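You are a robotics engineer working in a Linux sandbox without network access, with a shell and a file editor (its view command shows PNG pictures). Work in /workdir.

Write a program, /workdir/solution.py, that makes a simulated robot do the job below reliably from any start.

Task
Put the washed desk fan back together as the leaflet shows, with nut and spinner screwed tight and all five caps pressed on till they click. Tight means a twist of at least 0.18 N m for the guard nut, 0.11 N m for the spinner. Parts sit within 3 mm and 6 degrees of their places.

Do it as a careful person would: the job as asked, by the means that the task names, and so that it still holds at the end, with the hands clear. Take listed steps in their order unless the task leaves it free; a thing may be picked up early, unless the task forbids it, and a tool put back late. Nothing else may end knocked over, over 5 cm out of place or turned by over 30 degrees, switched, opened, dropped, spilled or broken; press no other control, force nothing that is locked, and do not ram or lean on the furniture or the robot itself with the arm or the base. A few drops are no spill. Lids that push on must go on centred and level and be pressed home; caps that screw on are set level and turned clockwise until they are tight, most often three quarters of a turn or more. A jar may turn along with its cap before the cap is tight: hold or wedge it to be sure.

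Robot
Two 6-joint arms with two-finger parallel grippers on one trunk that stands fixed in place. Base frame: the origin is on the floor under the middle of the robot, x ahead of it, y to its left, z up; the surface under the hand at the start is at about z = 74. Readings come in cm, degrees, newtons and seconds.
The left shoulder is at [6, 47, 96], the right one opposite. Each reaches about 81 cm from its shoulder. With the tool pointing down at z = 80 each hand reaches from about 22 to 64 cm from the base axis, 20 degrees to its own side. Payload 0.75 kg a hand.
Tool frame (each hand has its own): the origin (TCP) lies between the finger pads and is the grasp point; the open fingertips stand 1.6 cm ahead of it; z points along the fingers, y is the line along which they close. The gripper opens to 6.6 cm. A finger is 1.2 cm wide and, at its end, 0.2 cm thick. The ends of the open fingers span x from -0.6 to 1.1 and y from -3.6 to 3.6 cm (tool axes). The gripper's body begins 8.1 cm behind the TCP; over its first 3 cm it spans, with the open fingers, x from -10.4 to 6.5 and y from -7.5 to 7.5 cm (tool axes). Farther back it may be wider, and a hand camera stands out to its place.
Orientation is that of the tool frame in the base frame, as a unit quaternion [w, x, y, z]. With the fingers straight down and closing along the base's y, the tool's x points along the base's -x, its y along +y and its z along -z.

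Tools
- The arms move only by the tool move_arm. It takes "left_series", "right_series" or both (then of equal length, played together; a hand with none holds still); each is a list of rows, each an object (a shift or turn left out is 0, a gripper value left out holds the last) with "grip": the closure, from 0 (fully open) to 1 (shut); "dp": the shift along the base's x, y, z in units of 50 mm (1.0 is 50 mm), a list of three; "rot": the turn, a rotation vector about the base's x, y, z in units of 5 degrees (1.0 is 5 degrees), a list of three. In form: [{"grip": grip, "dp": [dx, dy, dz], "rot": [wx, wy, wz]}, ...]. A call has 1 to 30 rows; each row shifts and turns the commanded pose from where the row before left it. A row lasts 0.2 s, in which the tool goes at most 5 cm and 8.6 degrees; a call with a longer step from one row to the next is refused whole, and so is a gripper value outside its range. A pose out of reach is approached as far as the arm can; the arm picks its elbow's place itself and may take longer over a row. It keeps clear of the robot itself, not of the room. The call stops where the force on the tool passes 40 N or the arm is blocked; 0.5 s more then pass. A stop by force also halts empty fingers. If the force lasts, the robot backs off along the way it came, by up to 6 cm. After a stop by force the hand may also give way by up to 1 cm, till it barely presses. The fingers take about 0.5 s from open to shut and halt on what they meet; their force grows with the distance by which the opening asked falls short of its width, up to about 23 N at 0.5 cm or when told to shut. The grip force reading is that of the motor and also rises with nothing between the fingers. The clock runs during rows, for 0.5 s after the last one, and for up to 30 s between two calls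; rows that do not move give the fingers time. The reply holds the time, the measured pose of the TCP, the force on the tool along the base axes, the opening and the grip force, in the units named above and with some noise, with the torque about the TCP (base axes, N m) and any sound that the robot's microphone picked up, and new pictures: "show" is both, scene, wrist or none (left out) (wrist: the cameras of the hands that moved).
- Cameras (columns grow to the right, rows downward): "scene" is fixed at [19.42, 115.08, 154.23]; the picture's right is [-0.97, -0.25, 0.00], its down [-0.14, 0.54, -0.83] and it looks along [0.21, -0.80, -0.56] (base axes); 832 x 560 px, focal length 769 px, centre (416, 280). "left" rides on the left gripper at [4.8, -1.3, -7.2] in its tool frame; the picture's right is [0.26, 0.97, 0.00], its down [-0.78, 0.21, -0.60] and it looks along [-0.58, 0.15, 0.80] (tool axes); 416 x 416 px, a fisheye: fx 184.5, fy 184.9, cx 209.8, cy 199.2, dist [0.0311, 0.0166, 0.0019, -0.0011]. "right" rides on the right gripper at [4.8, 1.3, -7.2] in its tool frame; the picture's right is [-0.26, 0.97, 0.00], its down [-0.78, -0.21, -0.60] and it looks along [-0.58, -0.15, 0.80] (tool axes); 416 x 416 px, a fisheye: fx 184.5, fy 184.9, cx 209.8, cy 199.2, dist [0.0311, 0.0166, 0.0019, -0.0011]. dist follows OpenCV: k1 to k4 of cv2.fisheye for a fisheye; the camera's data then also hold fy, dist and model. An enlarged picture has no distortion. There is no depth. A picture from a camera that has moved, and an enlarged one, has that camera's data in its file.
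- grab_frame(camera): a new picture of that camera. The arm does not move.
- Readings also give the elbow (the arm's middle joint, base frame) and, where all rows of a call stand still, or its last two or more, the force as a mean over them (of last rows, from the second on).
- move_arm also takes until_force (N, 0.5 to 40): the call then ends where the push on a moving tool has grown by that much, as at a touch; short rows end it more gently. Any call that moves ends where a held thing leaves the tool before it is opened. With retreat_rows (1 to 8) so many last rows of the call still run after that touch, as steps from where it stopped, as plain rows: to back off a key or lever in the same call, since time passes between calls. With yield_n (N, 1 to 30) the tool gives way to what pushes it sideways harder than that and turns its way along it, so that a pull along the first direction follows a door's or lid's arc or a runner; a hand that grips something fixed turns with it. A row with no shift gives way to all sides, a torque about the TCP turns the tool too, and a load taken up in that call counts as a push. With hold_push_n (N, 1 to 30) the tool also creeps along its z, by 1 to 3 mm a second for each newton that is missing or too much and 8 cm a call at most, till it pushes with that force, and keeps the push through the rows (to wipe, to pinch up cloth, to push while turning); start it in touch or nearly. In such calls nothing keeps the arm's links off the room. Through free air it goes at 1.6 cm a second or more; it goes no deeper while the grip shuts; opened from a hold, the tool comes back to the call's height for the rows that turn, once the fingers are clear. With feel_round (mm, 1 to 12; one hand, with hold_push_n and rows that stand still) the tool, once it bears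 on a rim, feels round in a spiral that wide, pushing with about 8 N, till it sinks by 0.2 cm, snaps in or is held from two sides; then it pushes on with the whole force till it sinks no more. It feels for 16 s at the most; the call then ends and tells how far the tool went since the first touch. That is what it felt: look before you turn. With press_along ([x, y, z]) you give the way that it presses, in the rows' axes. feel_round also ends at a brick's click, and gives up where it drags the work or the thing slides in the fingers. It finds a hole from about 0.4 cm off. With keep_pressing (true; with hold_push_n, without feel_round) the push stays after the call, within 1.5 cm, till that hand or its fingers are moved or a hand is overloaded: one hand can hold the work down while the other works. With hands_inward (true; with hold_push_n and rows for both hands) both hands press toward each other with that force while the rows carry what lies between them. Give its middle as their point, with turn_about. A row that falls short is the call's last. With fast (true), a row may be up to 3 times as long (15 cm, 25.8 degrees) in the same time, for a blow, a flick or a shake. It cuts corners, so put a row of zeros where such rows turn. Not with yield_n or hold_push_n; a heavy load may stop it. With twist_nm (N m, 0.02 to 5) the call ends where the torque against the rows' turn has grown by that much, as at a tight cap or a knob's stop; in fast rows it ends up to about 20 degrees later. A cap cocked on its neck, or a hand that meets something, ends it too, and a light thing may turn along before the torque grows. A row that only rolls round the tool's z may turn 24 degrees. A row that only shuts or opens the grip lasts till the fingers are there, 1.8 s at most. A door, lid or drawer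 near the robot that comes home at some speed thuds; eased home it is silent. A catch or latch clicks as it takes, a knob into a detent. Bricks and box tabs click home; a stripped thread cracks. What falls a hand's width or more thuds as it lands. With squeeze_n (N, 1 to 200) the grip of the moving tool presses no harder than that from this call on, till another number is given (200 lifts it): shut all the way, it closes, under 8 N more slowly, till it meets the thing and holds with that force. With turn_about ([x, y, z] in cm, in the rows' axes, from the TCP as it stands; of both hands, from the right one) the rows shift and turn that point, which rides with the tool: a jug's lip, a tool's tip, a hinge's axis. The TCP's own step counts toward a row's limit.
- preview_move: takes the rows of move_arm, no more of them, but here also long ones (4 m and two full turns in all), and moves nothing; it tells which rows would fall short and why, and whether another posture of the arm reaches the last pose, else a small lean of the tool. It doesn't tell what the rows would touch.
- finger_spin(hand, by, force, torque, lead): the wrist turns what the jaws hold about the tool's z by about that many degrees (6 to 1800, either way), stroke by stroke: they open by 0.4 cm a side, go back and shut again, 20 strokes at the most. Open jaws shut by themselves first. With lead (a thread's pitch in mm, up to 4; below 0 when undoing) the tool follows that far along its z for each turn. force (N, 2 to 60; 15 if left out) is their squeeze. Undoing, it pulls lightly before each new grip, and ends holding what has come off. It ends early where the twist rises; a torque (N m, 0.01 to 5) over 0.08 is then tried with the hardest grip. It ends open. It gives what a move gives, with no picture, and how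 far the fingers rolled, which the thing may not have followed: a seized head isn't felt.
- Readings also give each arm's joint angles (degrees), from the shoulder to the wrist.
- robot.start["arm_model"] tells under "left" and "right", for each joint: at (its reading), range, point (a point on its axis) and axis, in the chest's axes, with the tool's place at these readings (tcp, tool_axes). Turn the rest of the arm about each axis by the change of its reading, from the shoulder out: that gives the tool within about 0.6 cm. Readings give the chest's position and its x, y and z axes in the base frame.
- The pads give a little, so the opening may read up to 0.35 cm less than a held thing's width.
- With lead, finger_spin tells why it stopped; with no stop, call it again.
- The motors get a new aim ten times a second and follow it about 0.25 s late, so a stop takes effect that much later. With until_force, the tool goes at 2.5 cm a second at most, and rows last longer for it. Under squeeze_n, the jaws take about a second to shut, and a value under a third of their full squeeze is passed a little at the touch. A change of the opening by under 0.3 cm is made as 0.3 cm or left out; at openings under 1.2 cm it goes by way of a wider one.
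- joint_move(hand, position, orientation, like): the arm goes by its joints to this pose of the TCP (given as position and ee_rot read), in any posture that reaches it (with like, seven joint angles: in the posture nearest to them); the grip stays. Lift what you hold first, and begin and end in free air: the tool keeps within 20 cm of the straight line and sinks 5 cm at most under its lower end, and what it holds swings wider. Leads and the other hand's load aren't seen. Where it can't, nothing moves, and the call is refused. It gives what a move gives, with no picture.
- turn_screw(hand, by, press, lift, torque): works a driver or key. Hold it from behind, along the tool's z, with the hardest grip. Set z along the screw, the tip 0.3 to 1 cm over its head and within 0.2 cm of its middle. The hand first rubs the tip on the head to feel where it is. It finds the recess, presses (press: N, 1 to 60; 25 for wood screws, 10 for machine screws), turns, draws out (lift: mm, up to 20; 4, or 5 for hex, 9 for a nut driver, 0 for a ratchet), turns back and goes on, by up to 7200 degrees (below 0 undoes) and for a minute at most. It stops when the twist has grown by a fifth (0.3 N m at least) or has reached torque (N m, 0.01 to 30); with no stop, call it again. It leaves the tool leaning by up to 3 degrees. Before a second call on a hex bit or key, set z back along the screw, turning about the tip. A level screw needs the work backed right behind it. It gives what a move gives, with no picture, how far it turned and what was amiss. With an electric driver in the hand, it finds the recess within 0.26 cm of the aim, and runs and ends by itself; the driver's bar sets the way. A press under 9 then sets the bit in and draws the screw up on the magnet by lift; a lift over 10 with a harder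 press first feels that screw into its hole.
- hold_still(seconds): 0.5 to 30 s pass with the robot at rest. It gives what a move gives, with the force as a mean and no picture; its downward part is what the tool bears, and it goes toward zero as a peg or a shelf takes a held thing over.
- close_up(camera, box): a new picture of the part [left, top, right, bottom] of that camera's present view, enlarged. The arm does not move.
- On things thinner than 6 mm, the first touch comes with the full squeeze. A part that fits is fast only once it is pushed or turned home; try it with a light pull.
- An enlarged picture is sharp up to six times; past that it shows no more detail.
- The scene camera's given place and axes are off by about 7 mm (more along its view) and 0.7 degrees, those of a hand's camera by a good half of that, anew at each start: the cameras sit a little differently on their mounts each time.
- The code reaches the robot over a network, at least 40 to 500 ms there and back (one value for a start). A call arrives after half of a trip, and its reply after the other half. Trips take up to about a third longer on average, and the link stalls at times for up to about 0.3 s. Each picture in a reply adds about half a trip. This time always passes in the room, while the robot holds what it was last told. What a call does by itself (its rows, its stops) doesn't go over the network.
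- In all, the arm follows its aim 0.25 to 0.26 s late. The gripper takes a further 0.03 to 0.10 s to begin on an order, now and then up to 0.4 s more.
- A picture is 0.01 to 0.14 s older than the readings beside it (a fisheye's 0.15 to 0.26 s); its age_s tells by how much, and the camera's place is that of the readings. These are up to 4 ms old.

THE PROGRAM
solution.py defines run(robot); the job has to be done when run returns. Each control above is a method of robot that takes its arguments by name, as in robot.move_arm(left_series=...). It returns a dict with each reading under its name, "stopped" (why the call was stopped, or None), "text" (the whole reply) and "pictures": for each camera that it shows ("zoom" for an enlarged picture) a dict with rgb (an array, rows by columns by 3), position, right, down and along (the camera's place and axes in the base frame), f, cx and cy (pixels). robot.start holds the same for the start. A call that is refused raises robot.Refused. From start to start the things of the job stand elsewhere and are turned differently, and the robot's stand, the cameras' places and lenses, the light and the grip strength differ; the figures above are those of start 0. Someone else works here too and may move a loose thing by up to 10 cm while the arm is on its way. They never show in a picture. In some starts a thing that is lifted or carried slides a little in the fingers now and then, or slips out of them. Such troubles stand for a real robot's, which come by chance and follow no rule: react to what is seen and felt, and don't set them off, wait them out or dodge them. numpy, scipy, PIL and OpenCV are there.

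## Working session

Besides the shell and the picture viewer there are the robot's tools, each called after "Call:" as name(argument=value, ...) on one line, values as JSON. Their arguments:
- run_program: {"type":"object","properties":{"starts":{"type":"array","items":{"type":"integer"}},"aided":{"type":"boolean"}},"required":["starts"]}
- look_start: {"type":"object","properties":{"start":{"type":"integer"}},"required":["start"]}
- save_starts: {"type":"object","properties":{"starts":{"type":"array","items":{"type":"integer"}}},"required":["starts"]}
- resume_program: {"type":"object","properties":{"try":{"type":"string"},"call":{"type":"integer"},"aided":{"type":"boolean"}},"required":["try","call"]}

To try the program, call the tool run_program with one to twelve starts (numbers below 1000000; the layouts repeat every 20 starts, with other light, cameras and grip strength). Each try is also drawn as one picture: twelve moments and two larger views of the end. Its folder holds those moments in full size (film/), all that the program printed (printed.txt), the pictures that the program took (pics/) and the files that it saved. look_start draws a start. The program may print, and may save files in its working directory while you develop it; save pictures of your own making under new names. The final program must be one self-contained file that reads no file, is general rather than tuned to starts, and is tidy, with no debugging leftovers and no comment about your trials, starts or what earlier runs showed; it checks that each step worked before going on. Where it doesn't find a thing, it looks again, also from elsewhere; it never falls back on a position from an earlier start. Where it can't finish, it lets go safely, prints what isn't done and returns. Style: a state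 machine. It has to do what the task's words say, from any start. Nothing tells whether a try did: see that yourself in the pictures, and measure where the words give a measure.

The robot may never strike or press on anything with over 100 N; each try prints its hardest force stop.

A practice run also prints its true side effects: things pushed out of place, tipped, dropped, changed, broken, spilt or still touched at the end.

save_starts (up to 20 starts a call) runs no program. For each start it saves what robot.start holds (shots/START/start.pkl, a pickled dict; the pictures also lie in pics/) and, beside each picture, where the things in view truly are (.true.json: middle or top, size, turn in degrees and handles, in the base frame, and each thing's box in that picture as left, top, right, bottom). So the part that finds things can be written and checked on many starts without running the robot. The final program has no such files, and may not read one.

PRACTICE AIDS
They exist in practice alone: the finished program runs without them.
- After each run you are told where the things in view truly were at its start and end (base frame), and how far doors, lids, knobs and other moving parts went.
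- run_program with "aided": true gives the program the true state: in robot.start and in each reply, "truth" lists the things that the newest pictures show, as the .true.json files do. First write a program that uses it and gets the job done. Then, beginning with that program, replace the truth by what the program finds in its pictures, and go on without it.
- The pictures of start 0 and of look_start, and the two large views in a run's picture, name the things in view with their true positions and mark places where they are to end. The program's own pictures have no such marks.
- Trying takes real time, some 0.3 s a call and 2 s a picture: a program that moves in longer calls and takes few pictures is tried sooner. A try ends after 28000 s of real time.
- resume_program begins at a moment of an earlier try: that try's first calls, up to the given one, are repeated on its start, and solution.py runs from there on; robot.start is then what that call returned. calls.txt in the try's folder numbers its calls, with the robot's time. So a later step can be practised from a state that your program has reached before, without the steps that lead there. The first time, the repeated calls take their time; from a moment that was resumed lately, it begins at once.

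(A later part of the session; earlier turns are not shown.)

```bash
cd /workdir/dev; cat p1_geom.py p2_vision.py
```

```text
from dataclasses import dataclass, replace
from functools import partial
from typing import Callable

import cv2
import numpy as np
from scipy import ndimage
from scipy.optimize import least_squares
from scipy.spatial.transform import Rotation

UP = np.array([0.0, 0.0, 1.0])


# ---------------------------------------------------------------- geometry

def norm(v):
    return float(np.linalg.norm(v))


def unit(v):
    return v / np.maximum(np.linalg.norm(v, axis=-1, keepdims=True), 1e-12)


def turn(rotvec):
    """Rotation matrix of a rotation vector in radians."""
    return cv2.Rodrigues(np.asarray(rotvec, float))[0]


def rotvec(matrix):
    return Rotation.from_matrix(matrix).as_rotvec()


def turn_z(degrees):
    return turn(UP * np.radians(degrees))


def turn_between(a, b):
    """The shortest rotation that takes the unit vector a to b."""
    axis = np.cross(a, b)
    return turn(unit(axis) * np.arctan2(norm(axis), a @ b))


def angle_between(a, b):
    return float(np.degrees(np.arctan2(norm(np.cross(a, b)), a @ b)))


def heading(v):
    return float(np.degrees(np.arctan2(v[1], v[0])))


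def toward(degrees):
    """Level unit vectors of the given headings."""
    a = np.radians(degrees)
    return np.stack([np.cos(a), np.sin(a), np.zeros_like(a)], -1)


def level_distance(a, b):
    return np.linalg.norm((a - b)[..., :2], axis=-1)


def wrap(degrees, period=360.0):
    return (degrees + period / 2) % period - period / 2


class Pose:
    """A rigid placement: rotation matrix R and position p (cm)."""

    def __init__(self, R=np.eye(3), p=(0, 0, 0)):
        self.R, self.p = np.array(R, float), np.array(p, float)

    def __matmul__(self, other):
        return Pose(self.R @ other.R, self.R @ other.p + self.p)

    def __call__(self, points):
        return np.asarray(points) @ self.R.T + self.p

    def inv(self):
        return Pose(self.R.T, -self.R.T @ self.p)

    def shifted(self, by):
        return Pose(self.R, self.p + by)

    def turned(self, R, about):
        return Pose(R @ self.R, about + R @ (self.p - about))

    def levelled(self, about=(0, 0, 0)):
        """This pose, set upright about one of its own points."""
        return self.turned(turn_between(self.axis, UP), self(about))

    def squared_with(self, other):
        """This pose, turned by the quarter turns that bring it nearest to the other."""
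        return self @ Pose(turn_z(90 * round(wrap(other.yaw - self.yaw) / 90)))

    @property
    def axis(self):
        return self.R[:, 2]

    @property
    def yaw(self):
        return heading(self.R[:, 0])

    @property
    def tilt(self):
        return angle_between(self.axis, UP)


# ---------------------------------------------------------------- pictures

def brightness(rgb):
    return np.log(rgb.mean(-1) + 12)


def redness(rgb):
    return (rgb[..., 0] - rgb[..., 1]) / (rgb.mean(-1) + 12)


def blueness(rgb):
    return (rgb[..., 2] - (rgb[..., 0] + rgb[..., 1]) / 2) / (rgb.mean(-1) + 12)


def greenness(rgb):
    return (rgb[..., 1] - (0.65 * rgb[..., 0] + 0.35 * rgb[..., 2])) / (rgb.mean(-1) + 12)


def darkness(rgb):
    return -brightness(rgb)


def dullness(rgb):
    """High for what is dark and has no colour."""
    return 0.5 * darkness(rgb) - 3 * abs(greenness(rgb)) - abs(redness(rgb))


def wiriness(rgb):
    """High on thin light lines in a picture."""
    return cv2.morphologyEx(brightness(rgb), cv2.MORPH_TOPHAT, np.ones((5, 5), np.uint8))


class View:
    """One picture with its lens. Points are given in the camera's own axes."""

    def __init__(self, picture):
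        self.rgb = np.asarray(picture["rgb"], np.float32)
        self.focal = np.array([picture["f"], picture.get("fy", picture["f"])])
        self.centre = np.array([picture["cx"], picture["cy"]]) - 0.5
        self.dist = picture.get("dist")
        self.hidden = np.zeros(self.rgb.shape[:2], np.uint8)

    def bend(self, theta):
        return theta * np.polyval([*self.dist[::-1], 1], theta ** 2)

    def project(self, points):
        xy, z = points[..., :2], points[..., 2:]
        if self.dist is None:
            return self.centre + self.focal * xy / np.maximum(z, 0.05)
        r = np.maximum(np.linalg.norm(xy, axis=-1, keepdims=True), 1e-9)
        return self.centre + self.focal * xy / r * self.bend(np.minimum(np.arctan2(r, z), 1.7))

    def rays(self, pixels):
        xy = (pixels - self.centre) / self.focal
        r = np.maximum(np.linalg.norm(xy, axis=-1, keepdims=True), 1e-9)
        if self.dist is None:
            theta = np.arctan(r)
        else:
            table = np.linspace(0, 1.7, 800)
            theta = np.interp(r, self.bend(table), table)
        return np.concatenate([xy / r * np.sin(theta), np.cos(theta)], -1)

    def shows(self, pixels, margin=3):
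        """Which of these pixels lie in the picture and are not behind the hand."""
        size = np.array(self.rgb.shape[1::-1])
        inside = ((pixels >= margin) & (pixels <= size - 1 - margin)).all(-1)
        if self.dist is not None:
            inside &= np.linalg.norm(pixels - self.centre, axis=-1) < 0.505 * size[0] - margin
        at = np.clip(np.rint(pixels), 0, size - 1).astype(int)
        return inside & (self.hidden[at[..., 1], at[..., 0]] == 0)

    def hide(self, points):
        """Mark the convex body with these corners as standing in the way."""
        steps = np.linspace(0, 1, 5)[:, None, None, None]
        dense = (points[:, None] * steps + points[None] * (1 - steps)).reshape(-1, 3)
        pixels = np.clip(self.project(dense), -2e4, 2e4)
        cv2.fillConvexPoly(self.hidden, cv2.convexHull(np.rint(pixels).astype(np.int32)), 1)

    def sample(self, pixels):
        """Colours at a two-dimensional array of pixels."""
        return cv2.remap(self.rgb, pixels.astype(np.float32), None, cv2.INTER_LINEAR,
                         borderMode=cv2.BORDER_REPLICATE)


class Plan:
    """A picture laid out as seen from above, true to scale at one height."""

    CELL = 0.25
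    PLACES = np.stack(np.meshgrid(np.arange(12, 82, CELL), np.arange(-62, 62, CELL), [0.0], indexing="ij"), -1)[:, :, 0]

    def __init__(self, view, camera, height):
        pixels = view.project(camera.inv()(self.PLACES + UP * height))
        self.rgb, self.seen = view.sample(pixels), view.shows(pixels)

    def mean_around(self, values, band):
        """The mean of values in a band of radii around each cell, and how much of that band is seen."""
        n = int(band[1] / self.CELL)
        radius = np.hypot(*np.mgrid[-n:n + 1, -n:n + 1]) * self.CELL
        kernel = np.float32((radius >= band[0]) & (radius <= band[1]))
        total, seen = (cv2.filter2D(np.float32(x), -1, kernel / kernel.sum(), borderType=cv2.BORDER_CONSTANT)
                       for x in (values * self.seen, self.seen))
        return total / np.maximum(seen, 1e-3), seen

    def spots(self, cue, inner, outer):
        """Places where the cue is higher in the band inner than in outer, the clearest first."""
        values = cue(self.rgb)
        (inside, seen), (around, seen_around) = (self.mean_around(values, band) for band in (inner, outer))
        uneven = np.sqrt(np.maximum(self.mean_around(values ** 2, outer)[0] - around ** 2, 0))
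        score = (inside - around - 0.7 * uneven) * (seen > 0.7) * (seen_around > 0.55)
        peak = (score == ndimage.maximum_filter(score, 2 * int(outer[1] / self.CELL))) & (score > 0.02)
        order = np.argsort(-score[peak])
        return self.PLACES[peak][order], score[peak][order]


# ---------------------------------------------------------------- outlines

ANY, LIGHT, DARK, RED, BLUE, WIRE = range(6)


class Outline:
    """The edges of a body as seen from one eye point, in the body's axes.

    Each edge point has a direction along the edge, one that leads out of the body,
    and the look of the body against what lies beside it.
    """

    def __init__(self, eye):
        self.eye, self.pieces, self.solids = eye, [], []

    def add(self, points, along, outward, look, seen=True):
        n = len(points)
        self.pieces.append((points, np.broadcast_to(along, (n, 3)), np.broadcast_to(outward, (n, 3)),
                            np.broadcast_to(look, n), np.broadcast_to(seen, n)))

    def wall(self, points, outward, low, high, look, crease=ANY, seen=True):
        """An upright wall under a level top: its foot shows where it faces the eye."""
        facing = (outward * unit(self.eye - points)).sum(-1) > 0
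        along = np.cross(UP, outward)
        self.add(points + UP * low, along, outward, look, facing & seen)
        self.add(points + UP * high, along, outward, np.where(facing, crease, look), seen)

    def round_wall(self, radius, low, high, look, n, at=(0, 0, 0), hole=False, **options):
        out = toward(np.arange(n) * 360 / n)
        self.wall(out * radius + at, -out if hole else out, low, high, look, **options)

    def flat_wall(self, a, b, low, high, look, n, **options):
        """A straight wall from a to b, with the body on its left."""
        self.wall(np.linspace(a, b, n + 2)[1:-1], np.cross(unit(b - a), UP), low, high, look, **options)

    def circle(self, radius, z, look, n, at=(0, 0, 0)):
        out = toward(np.arange(n) * 360 / n)
        self.add(out * radius + at + UP * z, np.cross(UP, out), out, look)

    def flanks(self, radius, low, high, look, n, at=(0, 0, 0)):
        """The two sides of an upright cylinder."""
        to_eye = self.eye - at
        reach = norm(to_eye[:2])
        half = np.degrees(np.arccos(min(radius / max(reach, 1e-6), 1.0)))
        for out in toward(heading(to_eye) + np.array([half, -half])):
            heights = np.linspace(low, high, n + 2)[1:-1, None]
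            self.add(out * radius + at + UP * heights, UP, out, look, reach > radius + 0.3)

    def cylinder(self, radius, low, high, look, n, at=(0, 0, 0), **options):
        self.round_wall(radius, low, high, look, n, at, **options)
        self.flanks(radius, low, high, look, max(3, int(n * (high - low) / radius / 8)), at)
        self.solid(radius, low, high, at)

    def wire(self, a, b, n):
        self.add(np.linspace(a, b, n + 2)[1:-1], unit(b - a), unit(np.cross(UP, b)), WIRE)

    def solid(self, radius, low, high, at=(0, 0, 0)):
        """An upright cylinder that hides the edges behind it."""
        self.solids.append((np.asarray(at, float), radius - 0.02, low + 0.02, high - 0.02))

    def include(self, outline, height):
        """Add another body that stands at this height."""
        lift = UP * height
        other = outline(self.eye - lift)
        self.pieces += [(points + lift, *rest) for points, *rest in other.pieces]
        self.solids += [(at + lift, *rest) for at, *rest in other.solids]

    def edges(self):
        points, along, outward, look, seen = (np.concatenate(x) for x in zip(*self.pieces))
        for at, *size in self.solids:
            seen = seen & ~behind_cylinder(points - at, self.eye - at, *size)
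        return points, along, outward, look, seen


def behind_cylinder(points, eye, radius, low, high):
    """Which points an upright cylinder about the origin hides from the eye."""
    ray = eye - points
    rise = np.where(abs(ray[:, 2]) < 1e-6, 1e-6, ray[:, 2])
    first, last = np.clip(np.sort((np.array([[low], [high]]) - points[:, 2]) / rise, 0), 0, 1)
    nearest = -(points[:, :2] * ray[:, :2]).sum(1) / ((ray[:, :2] ** 2).sum(1) + 1e-9)
    passing = points[:, :2] + np.clip(nearest, first, last)[:, None] * ray[:, :2]
    return (last > first) & (np.hypot(*passing.T) < radius)


# ---------------------------------------------------------------- fitting outlines to pictures

class EdgeScan:
    """Colour profiles across the outline of a body, laid over one picture."""

    STEP = 0.5

    def __init__(self, view, edges, pose, reach):
        points, along, outward, look, seen = edges
        pixels = view.project(pose(points))
        self.index = np.flatnonzero(seen & view.shows(pixels))
        points, along, outward, self.look, self.pixels = (
            x[self.index] for x in (points, along, outward, look, pixels))

        def slope(direction):
            return (view.project(pose(points + 1e-3 * direction)) - self.pixels) * 1e3

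        tangent = unit(slope(along))
        normal = tangent[:, ::-1] * [1, -1]
        self.normal = normal * np.where((normal * slope(outward)).sum(1) < 0, -1, 1)[:, None]
        by_shift = np.stack([(slope(axis) * self.normal).sum(1) for axis in np.eye(3)], 1)
        self.jacobian = np.hstack([by_shift, np.cross(points, by_shift)])
        half = int(np.ceil((reach + 4) / self.STEP))
        self.offsets = np.arange(-half, half + 1) * self.STEP
        self.strength = np.zeros((len(points), len(self.offsets)))
        if len(points):
            line = self.pixels[:, None] + self.offsets[:, None] * self.normal[:, None]
            self.strength = self.respond(sum(view.sample(line + s * tangent[:, None]) for s in (-1.2, 0, 1.2)) / 3)

    def respond(self, colours):
        """How strongly each place of each profile looks like the edge sought there."""
        smooth = ndimage.gaussian_filter1d(colours, 1.4, axis=1)
        change = np.linalg.norm(np.gradient(smooth, axis=1), axis=-1) / self.STEP
        inner, outer = np.roll(smooth, 3, 1), np.roll(smooth, -3, 1)
        fits = np.ones_like(change)
        for look, measure, full in ((LIGHT, brightness, 0.03), (DARK, brightness, -0.08),
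                                    (RED, redness, 0.25), (BLUE, blueness, 0.12)):
            rows = self.look == look
            fits[rows] = np.clip((measure(inner[rows]) - measure(outer[rows])) / full, 0, 1)
        strength = change * fits
        rows = self.look == WIRE
        grey = ndimage.gaussian_filter1d(smooth[rows].mean(-1), 1.5, axis=1)
        strength[rows] = np.maximum(grey - (np.roll(grey, 6, 1) + np.roll(grey, -6, 1)) / 2, 0)
        strength[:, :6] = strength[:, -6:] = 0
        return strength

    def votes(self, moves, blur):
        """The edge strength that the outline would lie on after each of these small moves."""
        width = blur / self.STEP
        clear = np.minimum(ndimage.gaussian_filter1d(self.peaks()[1], width, axis=1) * width * 2.5, 1)
        at = np.rint((moves @ self.jacobian.T - self.offsets[0]) / self.STEP).astype(int)
        return clear[np.arange(len(clear)), np.clip(at, 0, len(self.offsets) - 1)].sum(1)

    def peaks(self):
        s = self.strength
        before, after = np.roll(s, 1, 1), np.roll(s, -1, 1)
        quality = np.where((s > before) & (s >= after) & (s > 2.5), s * s / (s * s + 50), 0)
        place = self.offsets + self.STEP * 0.5 * (after - before) / np.maximum(2 * s - before - after, 1e-6)
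        return np.where(quality > 0, place, 0), quality

    def nearest(self, spread):
        """Offset and quality of the best edge near each point."""
        place, quality = self.peaks()
        best = (np.arange(len(place)), (quality * np.exp(-0.5 * (place / spread) ** 2)).argmax(1))
        return place[best], quality[best]


class Fit:
    """The pose of a body in the camera's axes, found by laying its outline on the pictures.

    slack is how far the guess may be off: cm along and degrees about the body's axes.
    share is the part of the outline in view that lies on an edge.
    """

    def __init__(self, views, outline, guess, slack):
        self.views, self.pose = views, guess
        slack = np.r_[slack[:3], np.radians(slack[3:])] + 1e-5
        self.edges = outline(guess.inv().p).edges()
        self.distance = norm(guess(self.edges[0].mean(0)))
        self.grain = max(0.022 * views[-1].focal[0] / self.distance, 1.0)
        for scale in (1.0, 0.35):
            self.search(slack * scale)
        for spreads in ((3.0, 2.0, 1.4), (1.0, 0.8, 0.8)):
            self.edges = outline(self.pose.inv().p).edges()
            for spread in spreads:
                self.refine(guess, slack, spread * self.grain)

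    def move(self, step):
        self.pose = self.pose @ Pose(turn(step[3:]), step[:3])

    def search(self, slack):
        """Try many moves, and then ever finer ones around the best of them."""
        random = np.random.default_rng(0)
        reaches = [np.clip(3 * slack[:3].max() * view.focal[0] / self.distance, 5, 80) for view in self.views]
        scans = [EdgeScan(view, self.edges, self.pose, reach) for view, reach in zip(self.views, reaches)]
        best = np.zeros((30, 6))
        for scale in (1.0, 0.4, 0.15):
            moves = np.vstack([best, np.repeat(best, 30, 0) + random.normal(size=(900, 6)) * slack * scale])
            votes = sum(scan.votes(moves, max(scale * reach / 12, 0.7)) for scan, reach in zip(scans, reaches))
            best = moves[np.argsort(-votes * np.exp(-0.01 * ((moves / slack) ** 2).sum(1)))[:30]]
        self.move(best[0])

    def refine(self, guess, slack, spread):
        scans = [EdgeScan(view, self.edges, self.pose, 3 * spread) for view in self.views]
        offset, quality = (np.concatenate(x) for x in zip(*(scan.nearest(spread) for scan in scans)))
        jacobian = np.vstack([scan.jacobian for scan in scans])
        back = self.pose.inv() @ guess
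        prior = np.diag(slack ** -2.0)
        step = np.zeros(6)
        for _ in range(4):
            weight = quality / (1 + ((offset - jacobian @ step) / spread) ** 2) ** 2
            information = jacobian.T @ (jacobian * weight[:, None]) + prior
            step = np.linalg.solve(information, jacobian.T @ (weight * offset) + prior @ np.r_[back.p, rotvec(back.R)])
        self.move(step)
        on_edge = np.minimum(2.5 * quality, 1) * (abs(offset - jacobian @ step) < self.grain)
        self.count = len(offset)
        self.share = float(on_edge.sum() / max(self.count, 1))
        doubt = np.sqrt(np.diag(np.linalg.inv(information)))
        self.doubt = np.r_[doubt[:3], np.degrees(doubt[3:])]
```

```bash
cd /workdir/dev; cat p3_arm.py p4_parts.py
```

```text
# ---------------------------------------------------------------- arms

JOINTS = [0, 1, 3, 4, 5, 6]


class Trouble(Exception):
    """A step did not go as planned."""


def quaternion_pose(position, wxyz):
    return Pose(Rotation.from_quat(np.roll(wxyz, -1)).as_matrix(), position)


def camera_pose(picture):
    axes = np.array([picture["right"], picture["down"], picture["along"]]).T
    return Pose(Rotation.from_matrix(axes).as_matrix(), picture["position"])


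class Chain:
    """The joints of one arm. Angles are in degrees."""

    def __init__(self, model, chest):
        self.rest = np.array(model["at"])[JOINTS]
        self.limits = np.array(model["range"])[JOINTS].T
        self.points = chest(np.array(model["point"])[JOINTS])
        self.axes = unit(np.array(model["axis"])[JOINTS] @ chest.R.T)
        self.tool = chest @ Pose(Rotation.from_matrix(np.array(model["tool_axes"]).T).as_matrix(), model["tcp"])
        self.shoulder = self.points[1]
        self.hand_length = norm(self.tool.p - self.points[4])

    def links(self, q):
        """The tool's pose, and how it shifts (cm) and turns (degrees) for a degree of each joint."""
        link, axes, points = Pose(), [], []
        for axis, point, angle in zip(self.axes, self.points, np.radians(q - self.rest)):
            axes.append(link.R @ axis)
            points.append(link(point))
            link = link @ Pose().turned(turn(axis * angle), point)
        tool = link @ self.tool
        return tool, np.vstack([np.radians(np.cross(axes, tool.p - points)).T, np.transpose(axes)])

    def pose(self, q):
        return self.links(q)[0]

    def solve(self, goal, start):
        """The angles near start that bring the tool to goal; a straight wrist is not rolled far for it."""
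        q, weight, stay = np.array(start, float), np.array([1, 1, 1, 0.3, 0.3, 0.3]), 1e-4
        for _ in range(60):
            tool, jacobian = self.links(q)
            error = weight * np.r_[goal.p - tool.p, np.degrees(rotvec(goal.R @ tool.R.T))]
            jacobian = jacobian * weight[:, None]
            pull = np.array([0, 0, 0, stay, 0, 0])
            step = np.linalg.solve(jacobian.T @ jacobian + np.diag(pull + 1e-4), jacobian.T @ error - pull * q)
            q = np.clip(q + step / max(1, abs(step).max() / 15), *self.limits)
            if abs(step).max() < 1e-3:
                break
        return q

    def posture(self, goal):
        """The angles for goal with the elbow up and the wrist bent forward."""
        swing = wrap(heading(self.to_wrist(goal)) - heading(self.to_wrist(self.tool)))
        q = self.solve(goal, [self.rest[0] + self.axes[0, 2] * swing, 30, 80, 0, 60, 0])
        return q if q[4] > 0 else np.r_[q[:3], wrap(q[3] + 180), -q[4], wrap(q[5] + 180)]

    def to_wrist(self, goal):
        return goal.p - self.hand_length * goal.axis - self.shoulder

    def stretch(self, goal):
        """How far from the shoulder the wrist is with the tool at goal."""
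        return norm(self.to_wrist(goal))


class Link:
    """The line to the robot, with its newest readings."""

    def __init__(self, robot):
        self.robot, self.readings = robot, dict(robot.start)

    def call(self, control, **arguments):
        try:
            reply = getattr(self.robot, control)(**arguments)
        except self.robot.Refused as refusal:
            raise Trouble(f"{control} was refused: {refusal}") from refusal
        self.readings.update(reply)
        return reply


class Arm:
    """One arm, steered by its true pose.

    The true joint angles are the readings plus offset. Each joint stops short of its command by a
    dead band and sags under its load; commands lead by as much, and both are learnt while moving.
    """

    GIVE = np.array([0.9, 0.22, 0.22, 1.0, 0.55, 2.0])

    def __init__(self, link, side):
        self.link, self.side = link, side
        start = link.readings
        self.chain = Chain(start["arm_model"][side], Pose(np.transpose(start["chest axes"]), start["chest position"]))
        self.aim = self.read_pose()
        self.mount = self.chain.pose(self.q).inv() @ camera_pose(start["pictures"][side])
        self.offset = np.zeros(6)
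        self.sag = np.array([0, 0.4, 0.5, 0, 0, 0])
        self.band = np.array([0.13, 0.81, 0.38, 0.17, 0.15, 0.12])

    def reading(self, name):
        return self.link.readings[f"{self.side}_{name}"]

    def read_pose(self):
        return quaternion_pose(self.reading("position"), self.reading("ee_rot"))

    @property
    def q(self):
        """The joint readings, sharpened by the finer reading of the position."""
        q = np.array(self.reading("joint angles"))[JOINTS]
        tool, jacobian = self.chain.links(q)
        shift = jacobian[:3]
        return q + shift.T @ np.linalg.solve(shift @ shift.T + 0.02 * np.eye(3), self.reading("position") - tool.p)

    @property
    def tool(self):
        return self.chain.pose(self.q + self.offset)

    @property
    def camera(self):
        return self.tool @ self.mount

    @property
    def opening(self):
        return self.reading("opening")

    def command(self, q, sense, load):
        """The pose to ask for, so that joints moving in this sense come to rest at q."""
        jacobian = self.chain.links(q)[1]
        lever = np.array([0, -np.degrees(jacobian[2, 1]) / 50 - 1.05, 0, 0, 0, 0])
        torque = np.degrees(jacobian[:3].T @ load) / 100
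        return self.chain.pose(q - self.sag - 1.4 * lever + sense * (self.band + 0.7 * lever) + self.GIVE * torque)

    def send(self, aims, grip=None, **options):
        """Play these commanded poses, one row each unless they lie too far apart."""
        rows, last = [], self.aim
        for aim in aims:
            shift, spin = (aim.p - last.p) / 5, np.degrees(rotvec(aim.R @ last.R.T)) / 5
            n = int(max(norm(shift) / 0.98, norm(spin) / 1.7)) + 1
            rows += [{"dp": (shift / n).tolist(), "rot": (spin / n).tolist()} for _ in range(n)]
            last = aim
        if grip is not None:
            rows[0]["grip"] = grip
        for first in range(0, len(rows), 30):
            reply = self.link.call("move_arm", **{f"{self.side}_series": rows[first:first + 30]}, **options)
            if "out of reach" in reply["text"]:
                reply = {**reply, "stopped": "fell short"}
            if reply["stopped"]:
                self.aim = self.read_pose()
                return reply
        self.aim = last
        return reply

    def follow(self, path, free=True, load=np.zeros(3), relax=True, **options):
        """Move the joint readings along path. In free air, learn from where they come to rest."""
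        steps = np.diff([self.q, *path], axis=0)
        senses = np.clip(steps * len(path) / 0.06, -1, 1)
        aims = [self.command(self.q, 0.8 * senses[0], load)]
        aims += [self.command(q, sense, load) for q, sense in zip(path, senses)]
        if relax:
            aims += [aims[-1], aims[-1], self.command(path[-1], 0.3 * senses[-1], load)]
        reply = self.send(aims, **options)
        if free and not reply["stopped"]:
            miss = np.clip(self.q - path[-1], -1, 1) * abs(senses[-1])
            self.sag = self.sag + 0.4 * miss
            self.band = np.clip(self.band - 0.1 * miss * senses[-1], 0.05, 1.2)
        return reply

    def line(self, goal, step=1.0):
        """Joint readings along the straight way to goal."""
        start, q = self.tool, self.q + self.offset
        shift, spin = goal.p - start.p, rotvec(goal.R @ start.R.T)
        n = int(max(norm(shift), norm(spin) * 25) / step) + 1
        path = []
        for share in np.arange(1, n + 1) / n:
            q = self.chain.solve(Pose(turn(spin * share) @ start.R, start.p + shift * share), q)
            path.append(q - self.offset)
        return path

    def glide(self, goal, step=1.0, **options):
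        """Go straight to goal."""
        self.check(self.follow(self.line(goal, step), **options))

    def travel(self, goal, pace=4.0, **options):
        """Go to goal by the shortest way of the joints, easing in and out."""
        start, end = self.q, self.chain.posture(goal) - self.offset
        n = int(max(abs(end - start) * [1.6, 1.6, 1, 1, 1, 1]) / pace) + 2
        shares = np.sin(np.arange(1, n + 1) / n * np.pi / 2) ** 2
        self.check(self.follow(start + shares[:, None] * (end - start), **options))

    def check(self, reply):
        if reply["stopped"]:
            raise Trouble(f"the {self.side} arm {reply['stopped']}")

    def synchronise(self):
        """Give the arm a commanded pose that is known."""
        aim = self.read_pose().shifted(UP)
        self.link.call("joint_move", hand=self.side, position=aim.p.tolist(), orientation=self.reading("ee_rot"),
                       like=self.reading("joint angles"))
        self.aim = aim


def hand_axes(azimuth, lean):
    """The hand pointing down and leaning toward azimuth, with its jaws closing level."""
    return turn_z(azimuth) @ turn(np.radians([0, -lean, 0])) @ np.diag([-1.0, 1, -1])



# ---------------------------------------------------------------- the hand and the fan's parts
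# Lengths are in cm. A part's origin is the middle of its underside.

TABLE, TRAY_FLOOR = 74.0, 0.36
PINS = toward(45.0 + 90 * np.arange(4)) * 9.8
SPOKES = toward(np.arange(28) * 360 / 28)


def box(xs, ys, zs):
    return np.array([[x, y, z] for x in xs for y in ys for z in zs], float)


def hand_pieces(opening):
    """Convex pieces of the hand in the tool's axes, the two fingers first."""
    h = opening / 2
    blade = np.vstack([box((-0.14, 0.82), (h, h + 0.26), [1.6]), box((-2.3, 2.1), (h, h + 2.8), [-4.5])])
    carriage = box((-2.8, 2.8), (h, h + 2.8), (-4.5, -8))
    mirror = np.array([1, -1, 1])
    return [blade, blade * mirror, carriage, carriage * mirror, box((-2.9, 2.9), (-7.5, 7.5), (-8, -11)),
            box((-11.5, -2.9), (-3, 3), (-10, -14.5))]


def fingers_outline(opening, eye):
    o, h = Outline(eye), opening / 2
    for side in (np.array([1, 1, 1]), np.array([1, -1, 1])):
        for a, b, outward, n in (((0.82, h + 0.26, 1.6), (1.435, h + 1.52, -1.4), (0, 1, 1), 14),
                                 ((0.82, h, 1.6), (-0.14, h, 1.6), (0, 0, 1), 8),
                                 ((-0.14, h, 1.6), (-1.2, h + 0.29, -1.4), (-1, -1, 0), 14)):
            o.add(np.linspace(a, b, n + 2)[1:-1] * side, unit(np.subtract(b, a)) * side, outward * side, DARK)
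    return o


def add_square(o, half, low, high, look, n, hole=False):
    corners = toward(45.0 + (-90 if hole else 90) * np.arange(5)) * half * np.sqrt(2)
    for a, b in zip(corners, corners[1:]):
        o.flat_wall(a, b, low, high, look, n)


def shaft_outline(eye):
    o = Outline(eye)
    o.cylinder(0.403, 12.05, 15.78, ANY, 20)
    o.circle(0.3, 16, ANY, 16)
    return o


def neck_outline(eye):
    o = shaft_outline(eye)
    o.cylinder(1.46, 10.25, 11.5, ANY, 30)
    o.circle(1.305, 11.75, ANY, 30)
    o.cylinder(0.705, 11.75, 12.05, ANY, 24)
    return o


def motor_outline(eye):
    o = neck_outline(eye)
    o.round_wall(7.2, 0.1, 0.85, ANY, 60)
    o.cylinder(3.59, 6.5, 9.87, ANY, 60)
    add_square(o, 1.69, 10.0, 10.2, DARK, 16)
    return o


def rim_outline(eye):
    """The ring of the rear guard with its four pins."""
    o = Outline(eye)
    o.round_wall(8.9, 3.2, 3.6, LIGHT, 112, seen=abs(wrap(np.arange(112) * 360 / 112 - 45, 90)) > 8)
    o.round_wall(8.3, 3.2, 3.6, LIGHT, 112, hole=True)
    for pin in PINS:
        out = unit(pin)
        across = np.cross(UP, out) * 0.87
        tab = [out * 9 - across, out * 10.68 - across, out * 10.68 + across, out * 9 + across]
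        for a, b in zip(tab, tab[1:]):
            o.flat_wall(a, b, 3.2, 3.6, LIGHT, 6)
        o.cylinder(0.3, 3.6, 4.86, ANY, 10, at=pin)
    return o


def rear_guard_outline(eye):
    o = rim_outline(eye)
    o.round_wall(3.6, 0, 0.35, LIGHT, 64)
    add_square(o, 1.78, 0, 0.35, LIGHT, 12, hole=True)
    for out in SPOKES:
        knee = out * 7.21 + UP * 0.76
        o.wire(out * 3.6 + UP * 0.28, knee, 3)
        o.wire(knee, out * 8.59 + UP * 3.46, 2)
    return o


def hub_outline(eye):
    """The middle of the front guard."""
    o = Outline(eye)
    o.cylinder(2.4, 3.4, 3.7, LIGHT, 56)
    o.cylinder(1.6, 3.7, 4.58, ANY, 40)
    o.circle(1.48, 4.7, ANY, 24)
    return o


def front_guard_outline(eye):
    o = hub_outline(eye)
    o.round_wall(8.9, 0, 0.4, LIGHT, 112, seen=abs(wrap(np.arange(112) * 360 / 112 - 45, 90)) > 6)
    o.round_wall(8.3, 0, 0.4, LIGHT, 112, hole=True)
    for pin in PINS:
        o.round_wall(0.9, 0, 0.4, LIGHT, 20, at=pin, seen=abs(wrap(np.arange(20) * 18 - heading(pin))) < 130)
        o.round_wall(0.385, 0, 0.4, LIGHT, 10, at=pin, hole=True)
    for out in SPOKES:
        knee = out * 7.39 + UP * 2.75
        o.wire(out * 2.4 + UP * 3.59, knee, 4)
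        o.wire(knee, out * 8.7 + UP * 0.38, 2)
    return o


def pin_outline(eye):
    """What stands out of an eyelet."""
    o = Outline(eye)
    o.flanks(0.303, 14.0, 14.86, ANY, 16)
    o.solid(0.303, 14.0, 14.86)
    o.circle(0.303, 14.86, ANY, 24)
    o.circle(0.16, 15.0, ANY, 16)
    return o


def nut_outline(eye):
    o = Outline(eye)
    o.cylinder(2.604, 0, 1.355, ANY, 90)
    o.circle(1.514, 1.355, ANY, 60)
    return o


def rotor_outline(eye):
    o = Outline(eye)
    o.cylinder(1.802, 0, 2.6, ANY, 60)
    o.circle(1.601, 2.8, ANY, 50)
    o.circle(0.46, 2.8, DARK, 40)
    return o


def spinner_outline(eye):
    o = Outline(eye)
    o.cylinder(1.409, 0, 1.2, ANY, 80)
    return o


def locking_cap_outline(eye):
    o = Outline(eye)
    o.cylinder(0.853, 0, 1.3, RED, 60)
    o.circle(0.651, 1.5, ANY, 40)
    return o


def centre_cap_outline(eye):
    o = Outline(eye)
    o.cylinder(2.103, 0, 1.15, BLUE, 90)
    o.circle(1.901, 1.35, ANY, 60)
    return o


def stack(*bodies):
    """The outline of bodies above one another, each given by its outline and its height."""
    def outline(eye):
        o = Outline(eye)
        for body in bodies:
            o.include(*body)
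        return o
    return outline


def columns(*sizes, at=((0, 0),)):
    """Upright columns (x, y, top, radius) of these sizes (top, radius) at these places."""
    return [[*place[:2], *size] for place in at for size in sizes]


def grasp_pose(point, azimuth, lean):
    """The hand with its pads across the upright line through point, and its lowest corner at that height."""
    axes = hand_axes(azimuth, lean)
    on_line, lowest = axes @ [0.33 + 0.012 * lean, 0, 1.6], axes @ [0.82, 0, 1.6]
    return Pose(axes, point - [on_line[0], on_line[1], lowest[2]])


def middle_grasps(height, azimuths=(0,)):
    return [grasp_pose(UP * height, azimuth, lean) for azimuth in azimuths for lean in range(6, 47, 4)]


def rim_grasps():
    """Grasps on the rear guard's ring, between two spokes and away from the pins."""
    angles = (np.arange(-2, 2) + 0.5) * 360 / 28
    return [grasp_pose(toward(angle) * 8.6 + UP * 2.7, angle - 90, 0) for angle in angles]


@dataclass
class Sign:
    """How a part stands out from above: at the height level, cue is higher by clear in the band inner than in outer."""
    cue: Callable
    level: float
    inner: tuple
    outer: tuple
    clear: float


@dataclass(eq=False)
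class Part:
    """A kind of part. Its grasps are poses of the hand in its axes, where it is as wide as width.

    A round part looks alike in every turn. Any other does so after a quarter turn, and has its key at that radius.
    """
    name: str
    outline: Callable
    sign: Sign
    columns: list
    width: float
    grasps: list
    key: float = 0.0
    floor: float = TABLE + TRAY_FLOOR

    @property
    def hull(self):
        rim = toward(np.arange(12) * 30.0) * 1.04 * max(np.hypot(x, y) + radius for x, y, _, radius in self.columns)
        return np.vstack([rim, rim + UP * self.height])

    @property
    def height(self):
        return max(column[2] for column in self.columns)


REAR_GUARD = Part("rear guard", rear_guard_outline, Sign(wiriness, 3.0, (0, 9.2), (10, 12), 0.02),
                  columns((5, 10.5)), 0.6, rim_grasps(), key=2.0)
NUT = Part("guard nut", nut_outline, Sign(dullness, 1.0, (1.6, 2.5), (3.2, 4.0), 0.25),
           columns((1.4, 2.6)), 5.2, middle_grasps(0.3))
ROTOR = Part("rotor", rotor_outline, Sign(blueness, 1.2, (0, 7.0), (7.0, 9.0), 0.2),
             columns((2.8, 7.0)), 3.6, middle_grasps(2.1))
SPINNER = Part("spinner", spinner_outline, Sign(brightness, 0.9, (0, 1.4), (2.0, 2.8), 0.15),
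               columns((1.6, 1.4)), 2.8, middle_grasps(0.3))
FRONT_GUARD = Part("front guard", front_guard_outline, Sign(wiriness, 0.8, (0, 9.2), (10, 12), 0.02),
                   columns((4.7, 10.5)), 3.2, middle_grasps(3.9, range(0, 90, 10)), key=9.8)
LOCKING_CAP = Part("locking cap", locking_cap_outline, Sign(redness, 0.8, (0, 0.9), (1.5, 2.3), 0.4),
                   columns((1.5, 0.85)), 1.7, middle_grasps(0.6))
CENTRE_CAP = Part("centre cap", centre_cap_outline, Sign(blueness, 0.8, (0, 2.1), (2.6, 3.6), 0.3),
                  columns((1.4, 2.1)), 4.2, middle_grasps(0.35))

# The fan as it grows.
MOTOR = Part("fan", motor_outline, Sign(darkness, 10.5, (0, 1.7), (2.6, 3.5), 0.3),
             columns((2.2, 7.2), (10, 4.6), (11.75, 1.5), (16, 0.4)), 2.9, middle_grasps(10.5, range(0, 90, 10)),
             key=2.0, floor=TABLE)
OPEN_FAN = replace(MOTOR, outline=stack((rim_outline, 10)),
                   columns=MOTOR.columns + columns((13.6, 0.8), at=8.4 * SPOKES) + columns((15, 0.5), at=PINS))
BLADED_FAN = replace(OPEN_FAN, sign=replace(ROTOR.sign, level=13.3, clear=0.1),
                     columns=OPEN_FAN.columns + columns((14.3, 7.0)))
SHUT_FAN = replace(BLADED_FAN, outline=stack((front_guard_outline, 13.6)),
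                   columns=columns((14, 8.9), (14.7, 8.4), (15.3, 8.1), (15.9, 7.8), (16.5, 7.5), (16.9, 5.5),
                                   (17.3, 2.4), (18.3, 1.6)) + columns((15.5, 0.5), (14, 0.9), at=PINS))


@dataclass
class Step:
    """One picture of the leaflet: part goes onto the fan, where guide is the outline of what takes it.

    Its underside meets the guide at the height entry, drops to rest, and is then screwed or pressed down to seat.
    """
    part: Part
    fan: Part
    guide: Callable
    entry: float
    rest: float
    seat: float
    fastening: str = ""
    twist: float = 0.0
    pin: tuple = (0, 0, 0)


STEPS = [
    Step(REAR_GUARD, MOTOR, motor_outline, 10.3, 10.0, 10.0),
    Step(NUT, OPEN_FAN, neck_outline, 11.75, 11.15, 10.35, "screw", twist=0.18),
    Step(ROTOR, OPEN_FAN, stack((shaft_outline, 0), (nut_outline, 10.35)), 16.0, 12.05, 12.05),
    Step(SPINNER, BLADED_FAN, stack((shaft_outline, 0), (rotor_outline, 12.05)), 16.0, 15.5, 14.85, "screw", twist=0.11),
    Step(FRONT_GUARD, BLADED_FAN, OPEN_FAN.outline, 15.0, 13.6, 13.6),
    *(Step(LOCKING_CAP, SHUT_FAN, pin_outline, 15.0, 14.5, 14.0, "press", pin=pin) for pin in PINS),
    Step(CENTRE_CAP, SHUT_FAN, stack((hub_outline, 13.6)), 18.3, 17.9, 17.3, "press"),
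]
```

```bash
cd /workdir/dev; cat p5_eye.py p6_hand.py
```

```text
# ---------------------------------------------------------------- looking

EASY_STRETCH = 53.0


class Eye:
    """The camera on one hand. Poses are given in the room unless said otherwise."""

    def __init__(self, arm):
        self.arm, self.link = arm, arm.link
        self.lens = View(self.link.readings["pictures"][arm.side])
        fingers = Fit([self.lens], partial(fingers_outline, arm.opening), arm.mount.inv(), [0.4] * 3 + [0.3] * 3)
        if fingers.share > 0.4:
            arm.mount = fingers.pose.inv()

    def view(self, picture):
        view = View(picture)
        for piece in hand_pieces(self.arm.opening)[:4]:
            view.hide(self.arm.mount.inv()(piece))
        return view

    def wide(self):
        return self.view(self.link.call("grab_frame", camera=self.arm.side)["pictures"][self.arm.side])

    def close(self, points, margin=0.12):
        """An enlarged picture that takes in these points."""
        seen = self.arm.camera.inv()(points)
        flat = np.clip(seen[:, :2] / np.maximum(seen[:, 2:], 0.1), -1.8, 1.8)
        middle, half = (flat.min(0) + flat.max(0)) / 2, max(np.ptp(flat, axis=0).max() * (0.5 + margin), 0.19)
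        corners = self.lens.project(box(middle[0] + [-half, half], middle[1] + [-half, half], [1])) + 0.5
        frame = [corners[:2, 0].max(), corners[::2, 1].max(), corners[2:, 0].min(), corners[1::2, 1].min()]
        size = len(self.lens.rgb)
        low = np.clip(frame[:2], 0, size - 30)
        frame = np.r_[low, np.clip(frame[2:], low + 30, size)]
        return self.view(self.link.call("close_up", camera=self.arm.side, box=frame.tolist())["pictures"]["zoom"])

    def viewpoint(self, point, distance, swing=0.0, lean=10.0):
        """A pose of the hand from which the camera sees point past the fingers."""
        chain, past_fingers = self.arm.chain, 12
        outward = heading(point - chain.shoulder)
        place = point - distance * hand_axes(outward + swing, lean + past_fingers)[:, 2]
        while True:
            axes = hand_axes(heading(point - place), angle_between(point - place, -UP) - past_fingers)
            pose = Pose(axes, place - axes @ self.arm.mount.p)
            if chain.stretch(pose) < EASY_STRETCH:
                return pose
            place = place - unit(chain.to_wrist(pose) * [1, 1, 0.3])

    def extent(self, outline, place):
        return place(outline(place.inv()(self.arm.camera.p)).edges()[0])

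    def fit(self, views, outline, guess, slack, yaws=(0,)):
        """The best fit from these turns of the guess; its place and upright are its pose in the room."""
        camera = self.arm.camera
        best = max((Fit(views, outline, camera.inv() @ guess @ Pose(turn_z(yaw)), slack) for yaw in yaws),
                   key=lambda fit: fit.share)
        best.place = camera @ best.pose
        best.upright = best.place.levelled(best.edges[0].mean(0))
        trace(self, views, outline, guess, best)  #dev
        return best

    def sight(self, outline, guess, slack, behind=None, least=0.5):
        """The fit of a body that is near the guess, or None. behind are the corners of what may hide it."""
        points = self.extent(outline, guess)
        views = [self.wide()] if np.ptp(points[:, 0]) > 10 else []
        views.append(self.close(points))
        if behind is not None:
            for view in views:
                view.hide(self.arm.camera.inv()(behind))
        fit = self.fit(views, outline, guess, slack)
        if fit.share < 0.7:
            rough = self.fit(views, outline, guess, np.multiply(slack, 3))
            fit = max(fit, self.fit(views, outline, rough.place, slack), key=lambda one: one.share + 0.05 * (one is fit))
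        return fit if fit.share > least and fit.count > 25 else None

    def recognise(self, part, wide, guess):
        """Fit a part whose place is known roughly, and whose turn not at all."""
        views = [wide, self.close(self.extent(part.outline, guess), 0.12 if part.key else 0.3)]
        if not part.key:
            fit = self.fit(views, part.outline, guess, [0.4, 0.4, 0.05, 0.3, 0.3, 0])
            return self.fit(views[1:], part.outline, fit.place, [0.1, 0.1, 0.1, 0.3, 0.3, 0])
        fit = self.fit(views[:1], part.outline, guess, [1.2, 1.2, 1.5, 4, 4, 12], (0, 30, 60))
        fit = self.fit(views, part.outline, fit.place, [0.5, 0.5, 0.8, 3, 3, 5], np.arange(7) * 90 / 7)
        return self.fit(views, part.outline, fit.place, [0.2, 0.2, 0.4, 2, 2, 2])

    def spots(self, part, wide):
        """Where a picture suggests that this part lies, the likeliest place first."""
        sign = part.sign
        places, scores = Plan(wide, self.arm.camera, part.floor + sign.level).spots(sign.cue, sign.inner, sign.outer)
        return places[scores > sign.clear] + UP * part.floor

    def find(self, part):
        """The fit of a part that lies anywhere in view, or None."""
        wide = self.wide()
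        for place in self.spots(part, wide)[:4]:
            fit = self.recognise(part, wide, Pose(p=place))
            if fit.share > 0.62 and fit.count > 40 and fit.place.tilt < 15 and abs(fit.place.p[2] - part.floor) < 3:
                return fit
        return None


class Calibration:
    """Finds each arm's joint offsets and the turn of its camera from parts seen from several postures."""

    SPREAD = np.array([1.5, 0.5, 0.5, 3, 1.5, 2.5, 0.3, 0.3, 0.3])

    def __init__(self, arms):
        self.arms, self.mounts = arms, [arm.mount for arm in arms]
        self.landmarks, self.sightings = [], []

    def add(self, arm, fit):
        near = [i for i, mark in enumerate(self.landmarks) if norm(mark.p - fit.place.p) < 6]
        if not near:
            self.landmarks.append(fit.place.levelled())
        index = near[0] if near else len(self.landmarks) - 1
        seen = arm.camera.inv() @ fit.place.squared_with(self.landmarks[index])
        self.sightings.append((self.arms.index(arm), index, arm.q, seen, np.hypot(fit.doubt, [0.04] * 3 + [0.15] * 3)))

    def unpack(self, x):
        of_arms, of_landmarks = x[:18].reshape(2, 9), x[18:].reshape(-1, 4)
        mounts = [mount.turned(turn(np.radians(v[6:])), np.zeros(3)) for mount, v in zip(self.mounts, of_arms)]
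        marks = [Pose(mark.R @ turn_z(v[3]), mark.p + v[:3]) for mark, v in zip(self.landmarks, of_landmarks)]
        return of_arms[:, :6], mounts, marks

    def misfit(self, x):
        offsets, mounts, marks = self.unpack(x)
        errors = [x / np.r_[self.SPREAD, self.SPREAD, [10] * 4 * len(marks)],
                  [(mark.p[2] - TABLE - TRAY_FLOOR / 2) / 0.5 for mark in marks]]
        for a, index, q, seen, doubt in self.sightings:
            error = marks[index].inv() @ self.arms[a].chain.pose(q + offsets[a]) @ mounts[a] @ seen
            errors.append(np.r_[error.p, np.degrees(rotvec(error.R))] / doubt)
        return np.concatenate(errors)

    def solve(self):
        x = np.zeros(18 + 4 * len(self.landmarks))
        for loss in ("soft_l1", "cauchy"):
            x = least_squares(self.misfit, x, loss=loss, f_scale=2.0, max_nfev=25).x
        offsets, mounts, marks = self.unpack(x)
        for arm, offset, mount in zip(self.arms, offsets, mounts):
            arm.offset, arm.mount = offset, mount
        note('calib', x[:9], x[9:18], [np.r_[m.p, m.yaw] for m in marks], 'res', np.sqrt((self.misfit(x)[len(x) + len(marks):].reshape(-1, 6) ** 2).mean(0)))  #dev
        self.landmarks = marks


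# ---------------------------------------------------------------- handling

def surface(corners):
    """Points all over the convex body with these corners."""
    steps = np.linspace(0, 0.5, 3)[:, None, None, None]
    return np.unique((corners[:, None] * steps + corners[None] * (1 - steps)).reshape(-1, 3), axis=0)


def standing(part, place):
    """The columns of a part at this place."""
    return [[*place(column[:3]), column[3]] for column in part.columns]


def gaps(points, obstacles):
    """How far each point keeps from obstacles, which are columns: x, y, top, radius."""
    obstacles = np.array(obstacles)
    beside = level_distance(points[:, None], obstacles[:, :3]) - obstacles[:, 3]
    return np.maximum(beside, points[:, None, 2] - obstacles[:, 2]).min(1)


class Hand(Arm):
    """An arm with its camera and the part that it holds: load is that part's pose in the tool's axes."""

    def __init__(self, link, side):
        super().__init__(link, side)
        self.eye = Eye(self)
        self.span = self.opening
        self.inward = -np.sign(self.chain.shoulder[1])
        self.part = self.load = None

    @property
    def held(self):
        return self.tool @ self.load

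    @property
    def azimuth(self):
        return heading(self.tool.R[:, 1]) - 90

    def outward(self, point):
        return heading(point - self.chain.shoulder)

    def distance(self, point):
        return level_distance(point, self.chain.shoulder)

    def points(self, opening):
        """Points all over the hand and its camera, in the tool's axes."""
        camera = self.mount(box((-0.85, 0.85), (-0.85, 0.85), (-1.8, 0)))
        return np.vstack([surface(piece) for piece in [*hand_pieces(opening), camera]])

    # -- choosing a grasp

    def strain(self, pose, points, obstacles):
        """How awkward a pose is: by the stretch of the arm, a rolled or straight wrist and a lack of room."""
        stretch = self.chain.stretch(pose)
        if stretch > EASY_STRETCH + 4 or abs(wrap(heading(pose.R[:, 1]) - 90 - self.outward(pose.p))) > 130:
            return np.inf
        q = self.chain.posture(pose)
        wanted = np.minimum(0.15 + 0.1 * (1.6 - points[:, 2]), 1.2)
        lack = (wanted - gaps(pose(points), obstacles)).max()
        return norm([max(stretch - EASY_STRETCH + 3, 0) / 2, q[3] / 35, max(25 - q[4], 0) / 3, q[5] / 70,
                     max(lack, 0) / 0.2, angle_between(pose.axis, -UP) / 40]) ** 2

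    def plan(self, part, places, obstacles):
        """The grasp that suits all these places of a part best, and each place turned as it suits that grasp."""
        points = self.points(part.width + 0.6)

        def alike(place):
            if part.key:
                return [place @ Pose(turn_z(angle)) for angle in range(0, 360, 90)]
            return [Pose(turn_z(self.outward(place.p) + swing), place.p) for swing in range(-90, 91, 15)]

        def easiest(place, grasp):
            return min(((self.strain(one @ grasp, points, obstacles), one) for one in alike(place)), key=lambda x: x[0])

        options = [(grasp, *zip(*(easiest(place, grasp) for place in places))) for grasp in part.grasps]
        grasp, strains, turned = min(options, key=lambda option: sum(option[1]))
        note('   plan', part.name, 'lean', angle_between(grasp.axis, -UP), 'strain', np.array(strains), 'stretch', np.array([self.chain.stretch(t @ grasp) for t in turned]), [self.chain.posture(t @ grasp)[3:].round() for t in turned])  #dev
        if not np.isfinite(sum(strains)):
            raise Trouble(f"the {part.name} is out of the {self.side} hand's reach")
        return grasp, *turned

    # -- moving

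    def raised(self, pose, height):
        """The pose lifted to this height, and drawn in where the arm would stretch too far."""
        limit = max(self.chain.stretch(pose), EASY_STRETCH) + 0.5
        pose = pose.shifted(UP * max(height - pose.p[2], 0))
        while self.chain.stretch(pose) > limit:
            pose = pose.shifted(-0.3 * toward(self.outward(pose.p)))
        return pose

    def go(self, goal, obstacles):
        """Travel to goal, as high up as it takes to pass the obstacles."""
        points = self.points(self.opening)
        if self.part:
            points = np.vstack([points, self.load(surface(self.part.hull))])
        for height in TABLE + np.arange(6, 31, 2):
            up, over = self.raised(self.tool, height), self.raised(goal, height)
            way = np.linspace(self.chain.posture(up), self.chain.posture(over), 14)
            if all(gaps(self.chain.pose(q)(points), obstacles).min() > 1.0 for q in way):
                break
        if norm(up.p - self.tool.p) > 0.1:
            self.glide(up, 1.5, relax=False)
        self.travel(over)
        if norm(over.p - goal.p) > 0.1:
            self.glide(goal, 1.5)

    def park(self, obstacles):
        self.go(Pose(hand_axes(0, 0), self.chain.shoulder + [32, 0, 6]), obstacles)

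    def rise(self, by):
        self.glide(self.tool.shifted(UP * by), 0.6, free=False)

    def fine_steps(self, body, moves, key):
        """Joint readings for small moves (x, y, z, turn) of a body that rides with the tool.

        The shoulder lifts or lowers it and the wrist does the rest, while friction holds the waist and the elbow.
        """
        tool, jacobian = self.chain.links(self.q + self.offset)
        shifts = jacobian[:3] + np.radians(np.cross(jacobian[3:].T, tool.R @ body.p)).T
        used = np.vstack([shifts, np.radians(jacobian[5]) * key]) * [0, 1, 0, 1, 1, 1]
        wanted = np.multiply(moves, [1, 1, 1, np.radians(key)])
        return self.q + wanted @ np.linalg.solve(used @ used.T + 0.002 * np.eye(4), used)

    def miss(self, goal, body):
        now = self.tool @ body
        return np.r_[goal.p - now.p, wrap(goal.yaw - now.yaw)]

    def settle(self, goal, body=Pose(), key=0.0, within=0.06):
        """Bring a body that rides with the tool exactly to goal, through free air."""
        self.glide((goal @ body.inv()).shifted(UP * 0.03), 0.6)
        for _ in range(4):
            miss = self.miss(goal, body)
            note('      settle', -miss, angle_between((self.tool @ body).axis, goal.axis))  #dev
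            miss[2] *= abs(miss[2]) > 0.12
            if norm(miss[:3]) + abs(miss[3]) * np.radians(key) < within:
                break
            self.check(self.follow(self.fine_steps(body, [0.85 * miss], key)))

    def lower(self, goal, push, stir=0.0):
        """Let the held part down to goal with a push of so many newtons, or stir it round where it is."""
        miss = self.miss(goal, self.load)
        if stir:
            moves = [[*(miss[:2] + stir * way[:2]), 0, miss[3]] for way in [*toward(np.arange(11) * 36.0), np.zeros(3)]]
        else:
            moves = [miss * [0.7, 0.7, share, 0.7] for share in np.linspace(0.2, 1, 5)]
        self.check(self.follow(self.fine_steps(self.load, moves, self.part.key), free=False, load=-push * UP))
        note('      lower', stir, -self.miss(goal, self.load), self.reading('force'))  #dev

    def swing(self, place, grasp, azimuth, pace, **options):
        """Swing the hand round an upright part to this azimuth, by pace degrees a row."""
        start, q, path = self.azimuth, self.q + self.offset, []
        outward = self.outward(place.p)
        angle = wrap(azimuth - outward) - wrap(start - outward)
        for now in np.linspace(start, start + angle, int(abs(angle) / pace) + 2)[1:]:
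            q = self.chain.solve(Pose(turn_z(now), place.p) @ grasp, q)
            path.append(q - self.offset)
        self.check(self.follow(path, relax=False, **options))

    # -- holding

    def set_jaws(self, opening, **options):
        self.check(self.send([self.aim] * 2, grip=float(np.clip(1 - opening / self.span, 0, 1)), **options))

    def holds(self, part):
        return part.width - 0.4 < self.opening < part.width + 0.35

    def grip(self, part, place, squeeze=200):
        """Shut the jaws on a part that lies at place."""
        self.set_jaws(0, squeeze_n=squeeze)
        note('   grip', part.name, self.opening, self.reading('finger_force'))  #dev
        if not self.holds(part):
            raise Trouble(f"the jaws did not close on the {part.name}")
        self.part, self.load = part, self.tool.inv() @ place

    def release(self, by=0.8):
        self.part = self.load = None
        self.set_jaws(self.opening + by)

    def measure_load(self):
        """See how the part lies in the fingers."""
        part = self.part
        slack = [0.3, 0.3, 0.5, 4, 4, 2] if part.key else [0.15, 0.15, 0.15, 2, 2, 0]
        fit = self.eye.sight(part.outline, self.held, slack) if self.holds(part) else None
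        if not fit:
            raise Trouble(f"the {part.name} has slipped in the fingers")
        self.load = self.tool.inv() @ fit.place

    def twist(self, readings):
        """The torque (N m) about the upright with which the hand turns clockwise, as a mean of so many readings."""
        torques = [self.reading("wrist_torque")]
        while len(torques) < readings:
            self.link.call("hold_still", seconds=0.5)
            torques.append(self.reading("wrist_torque"))
        axis = self.read_pose().axis
        note('      twist', np.array(torques) @ axis / axis[2])  #dev
        return float(np.mean(torques, 0) @ axis / axis[2])
```

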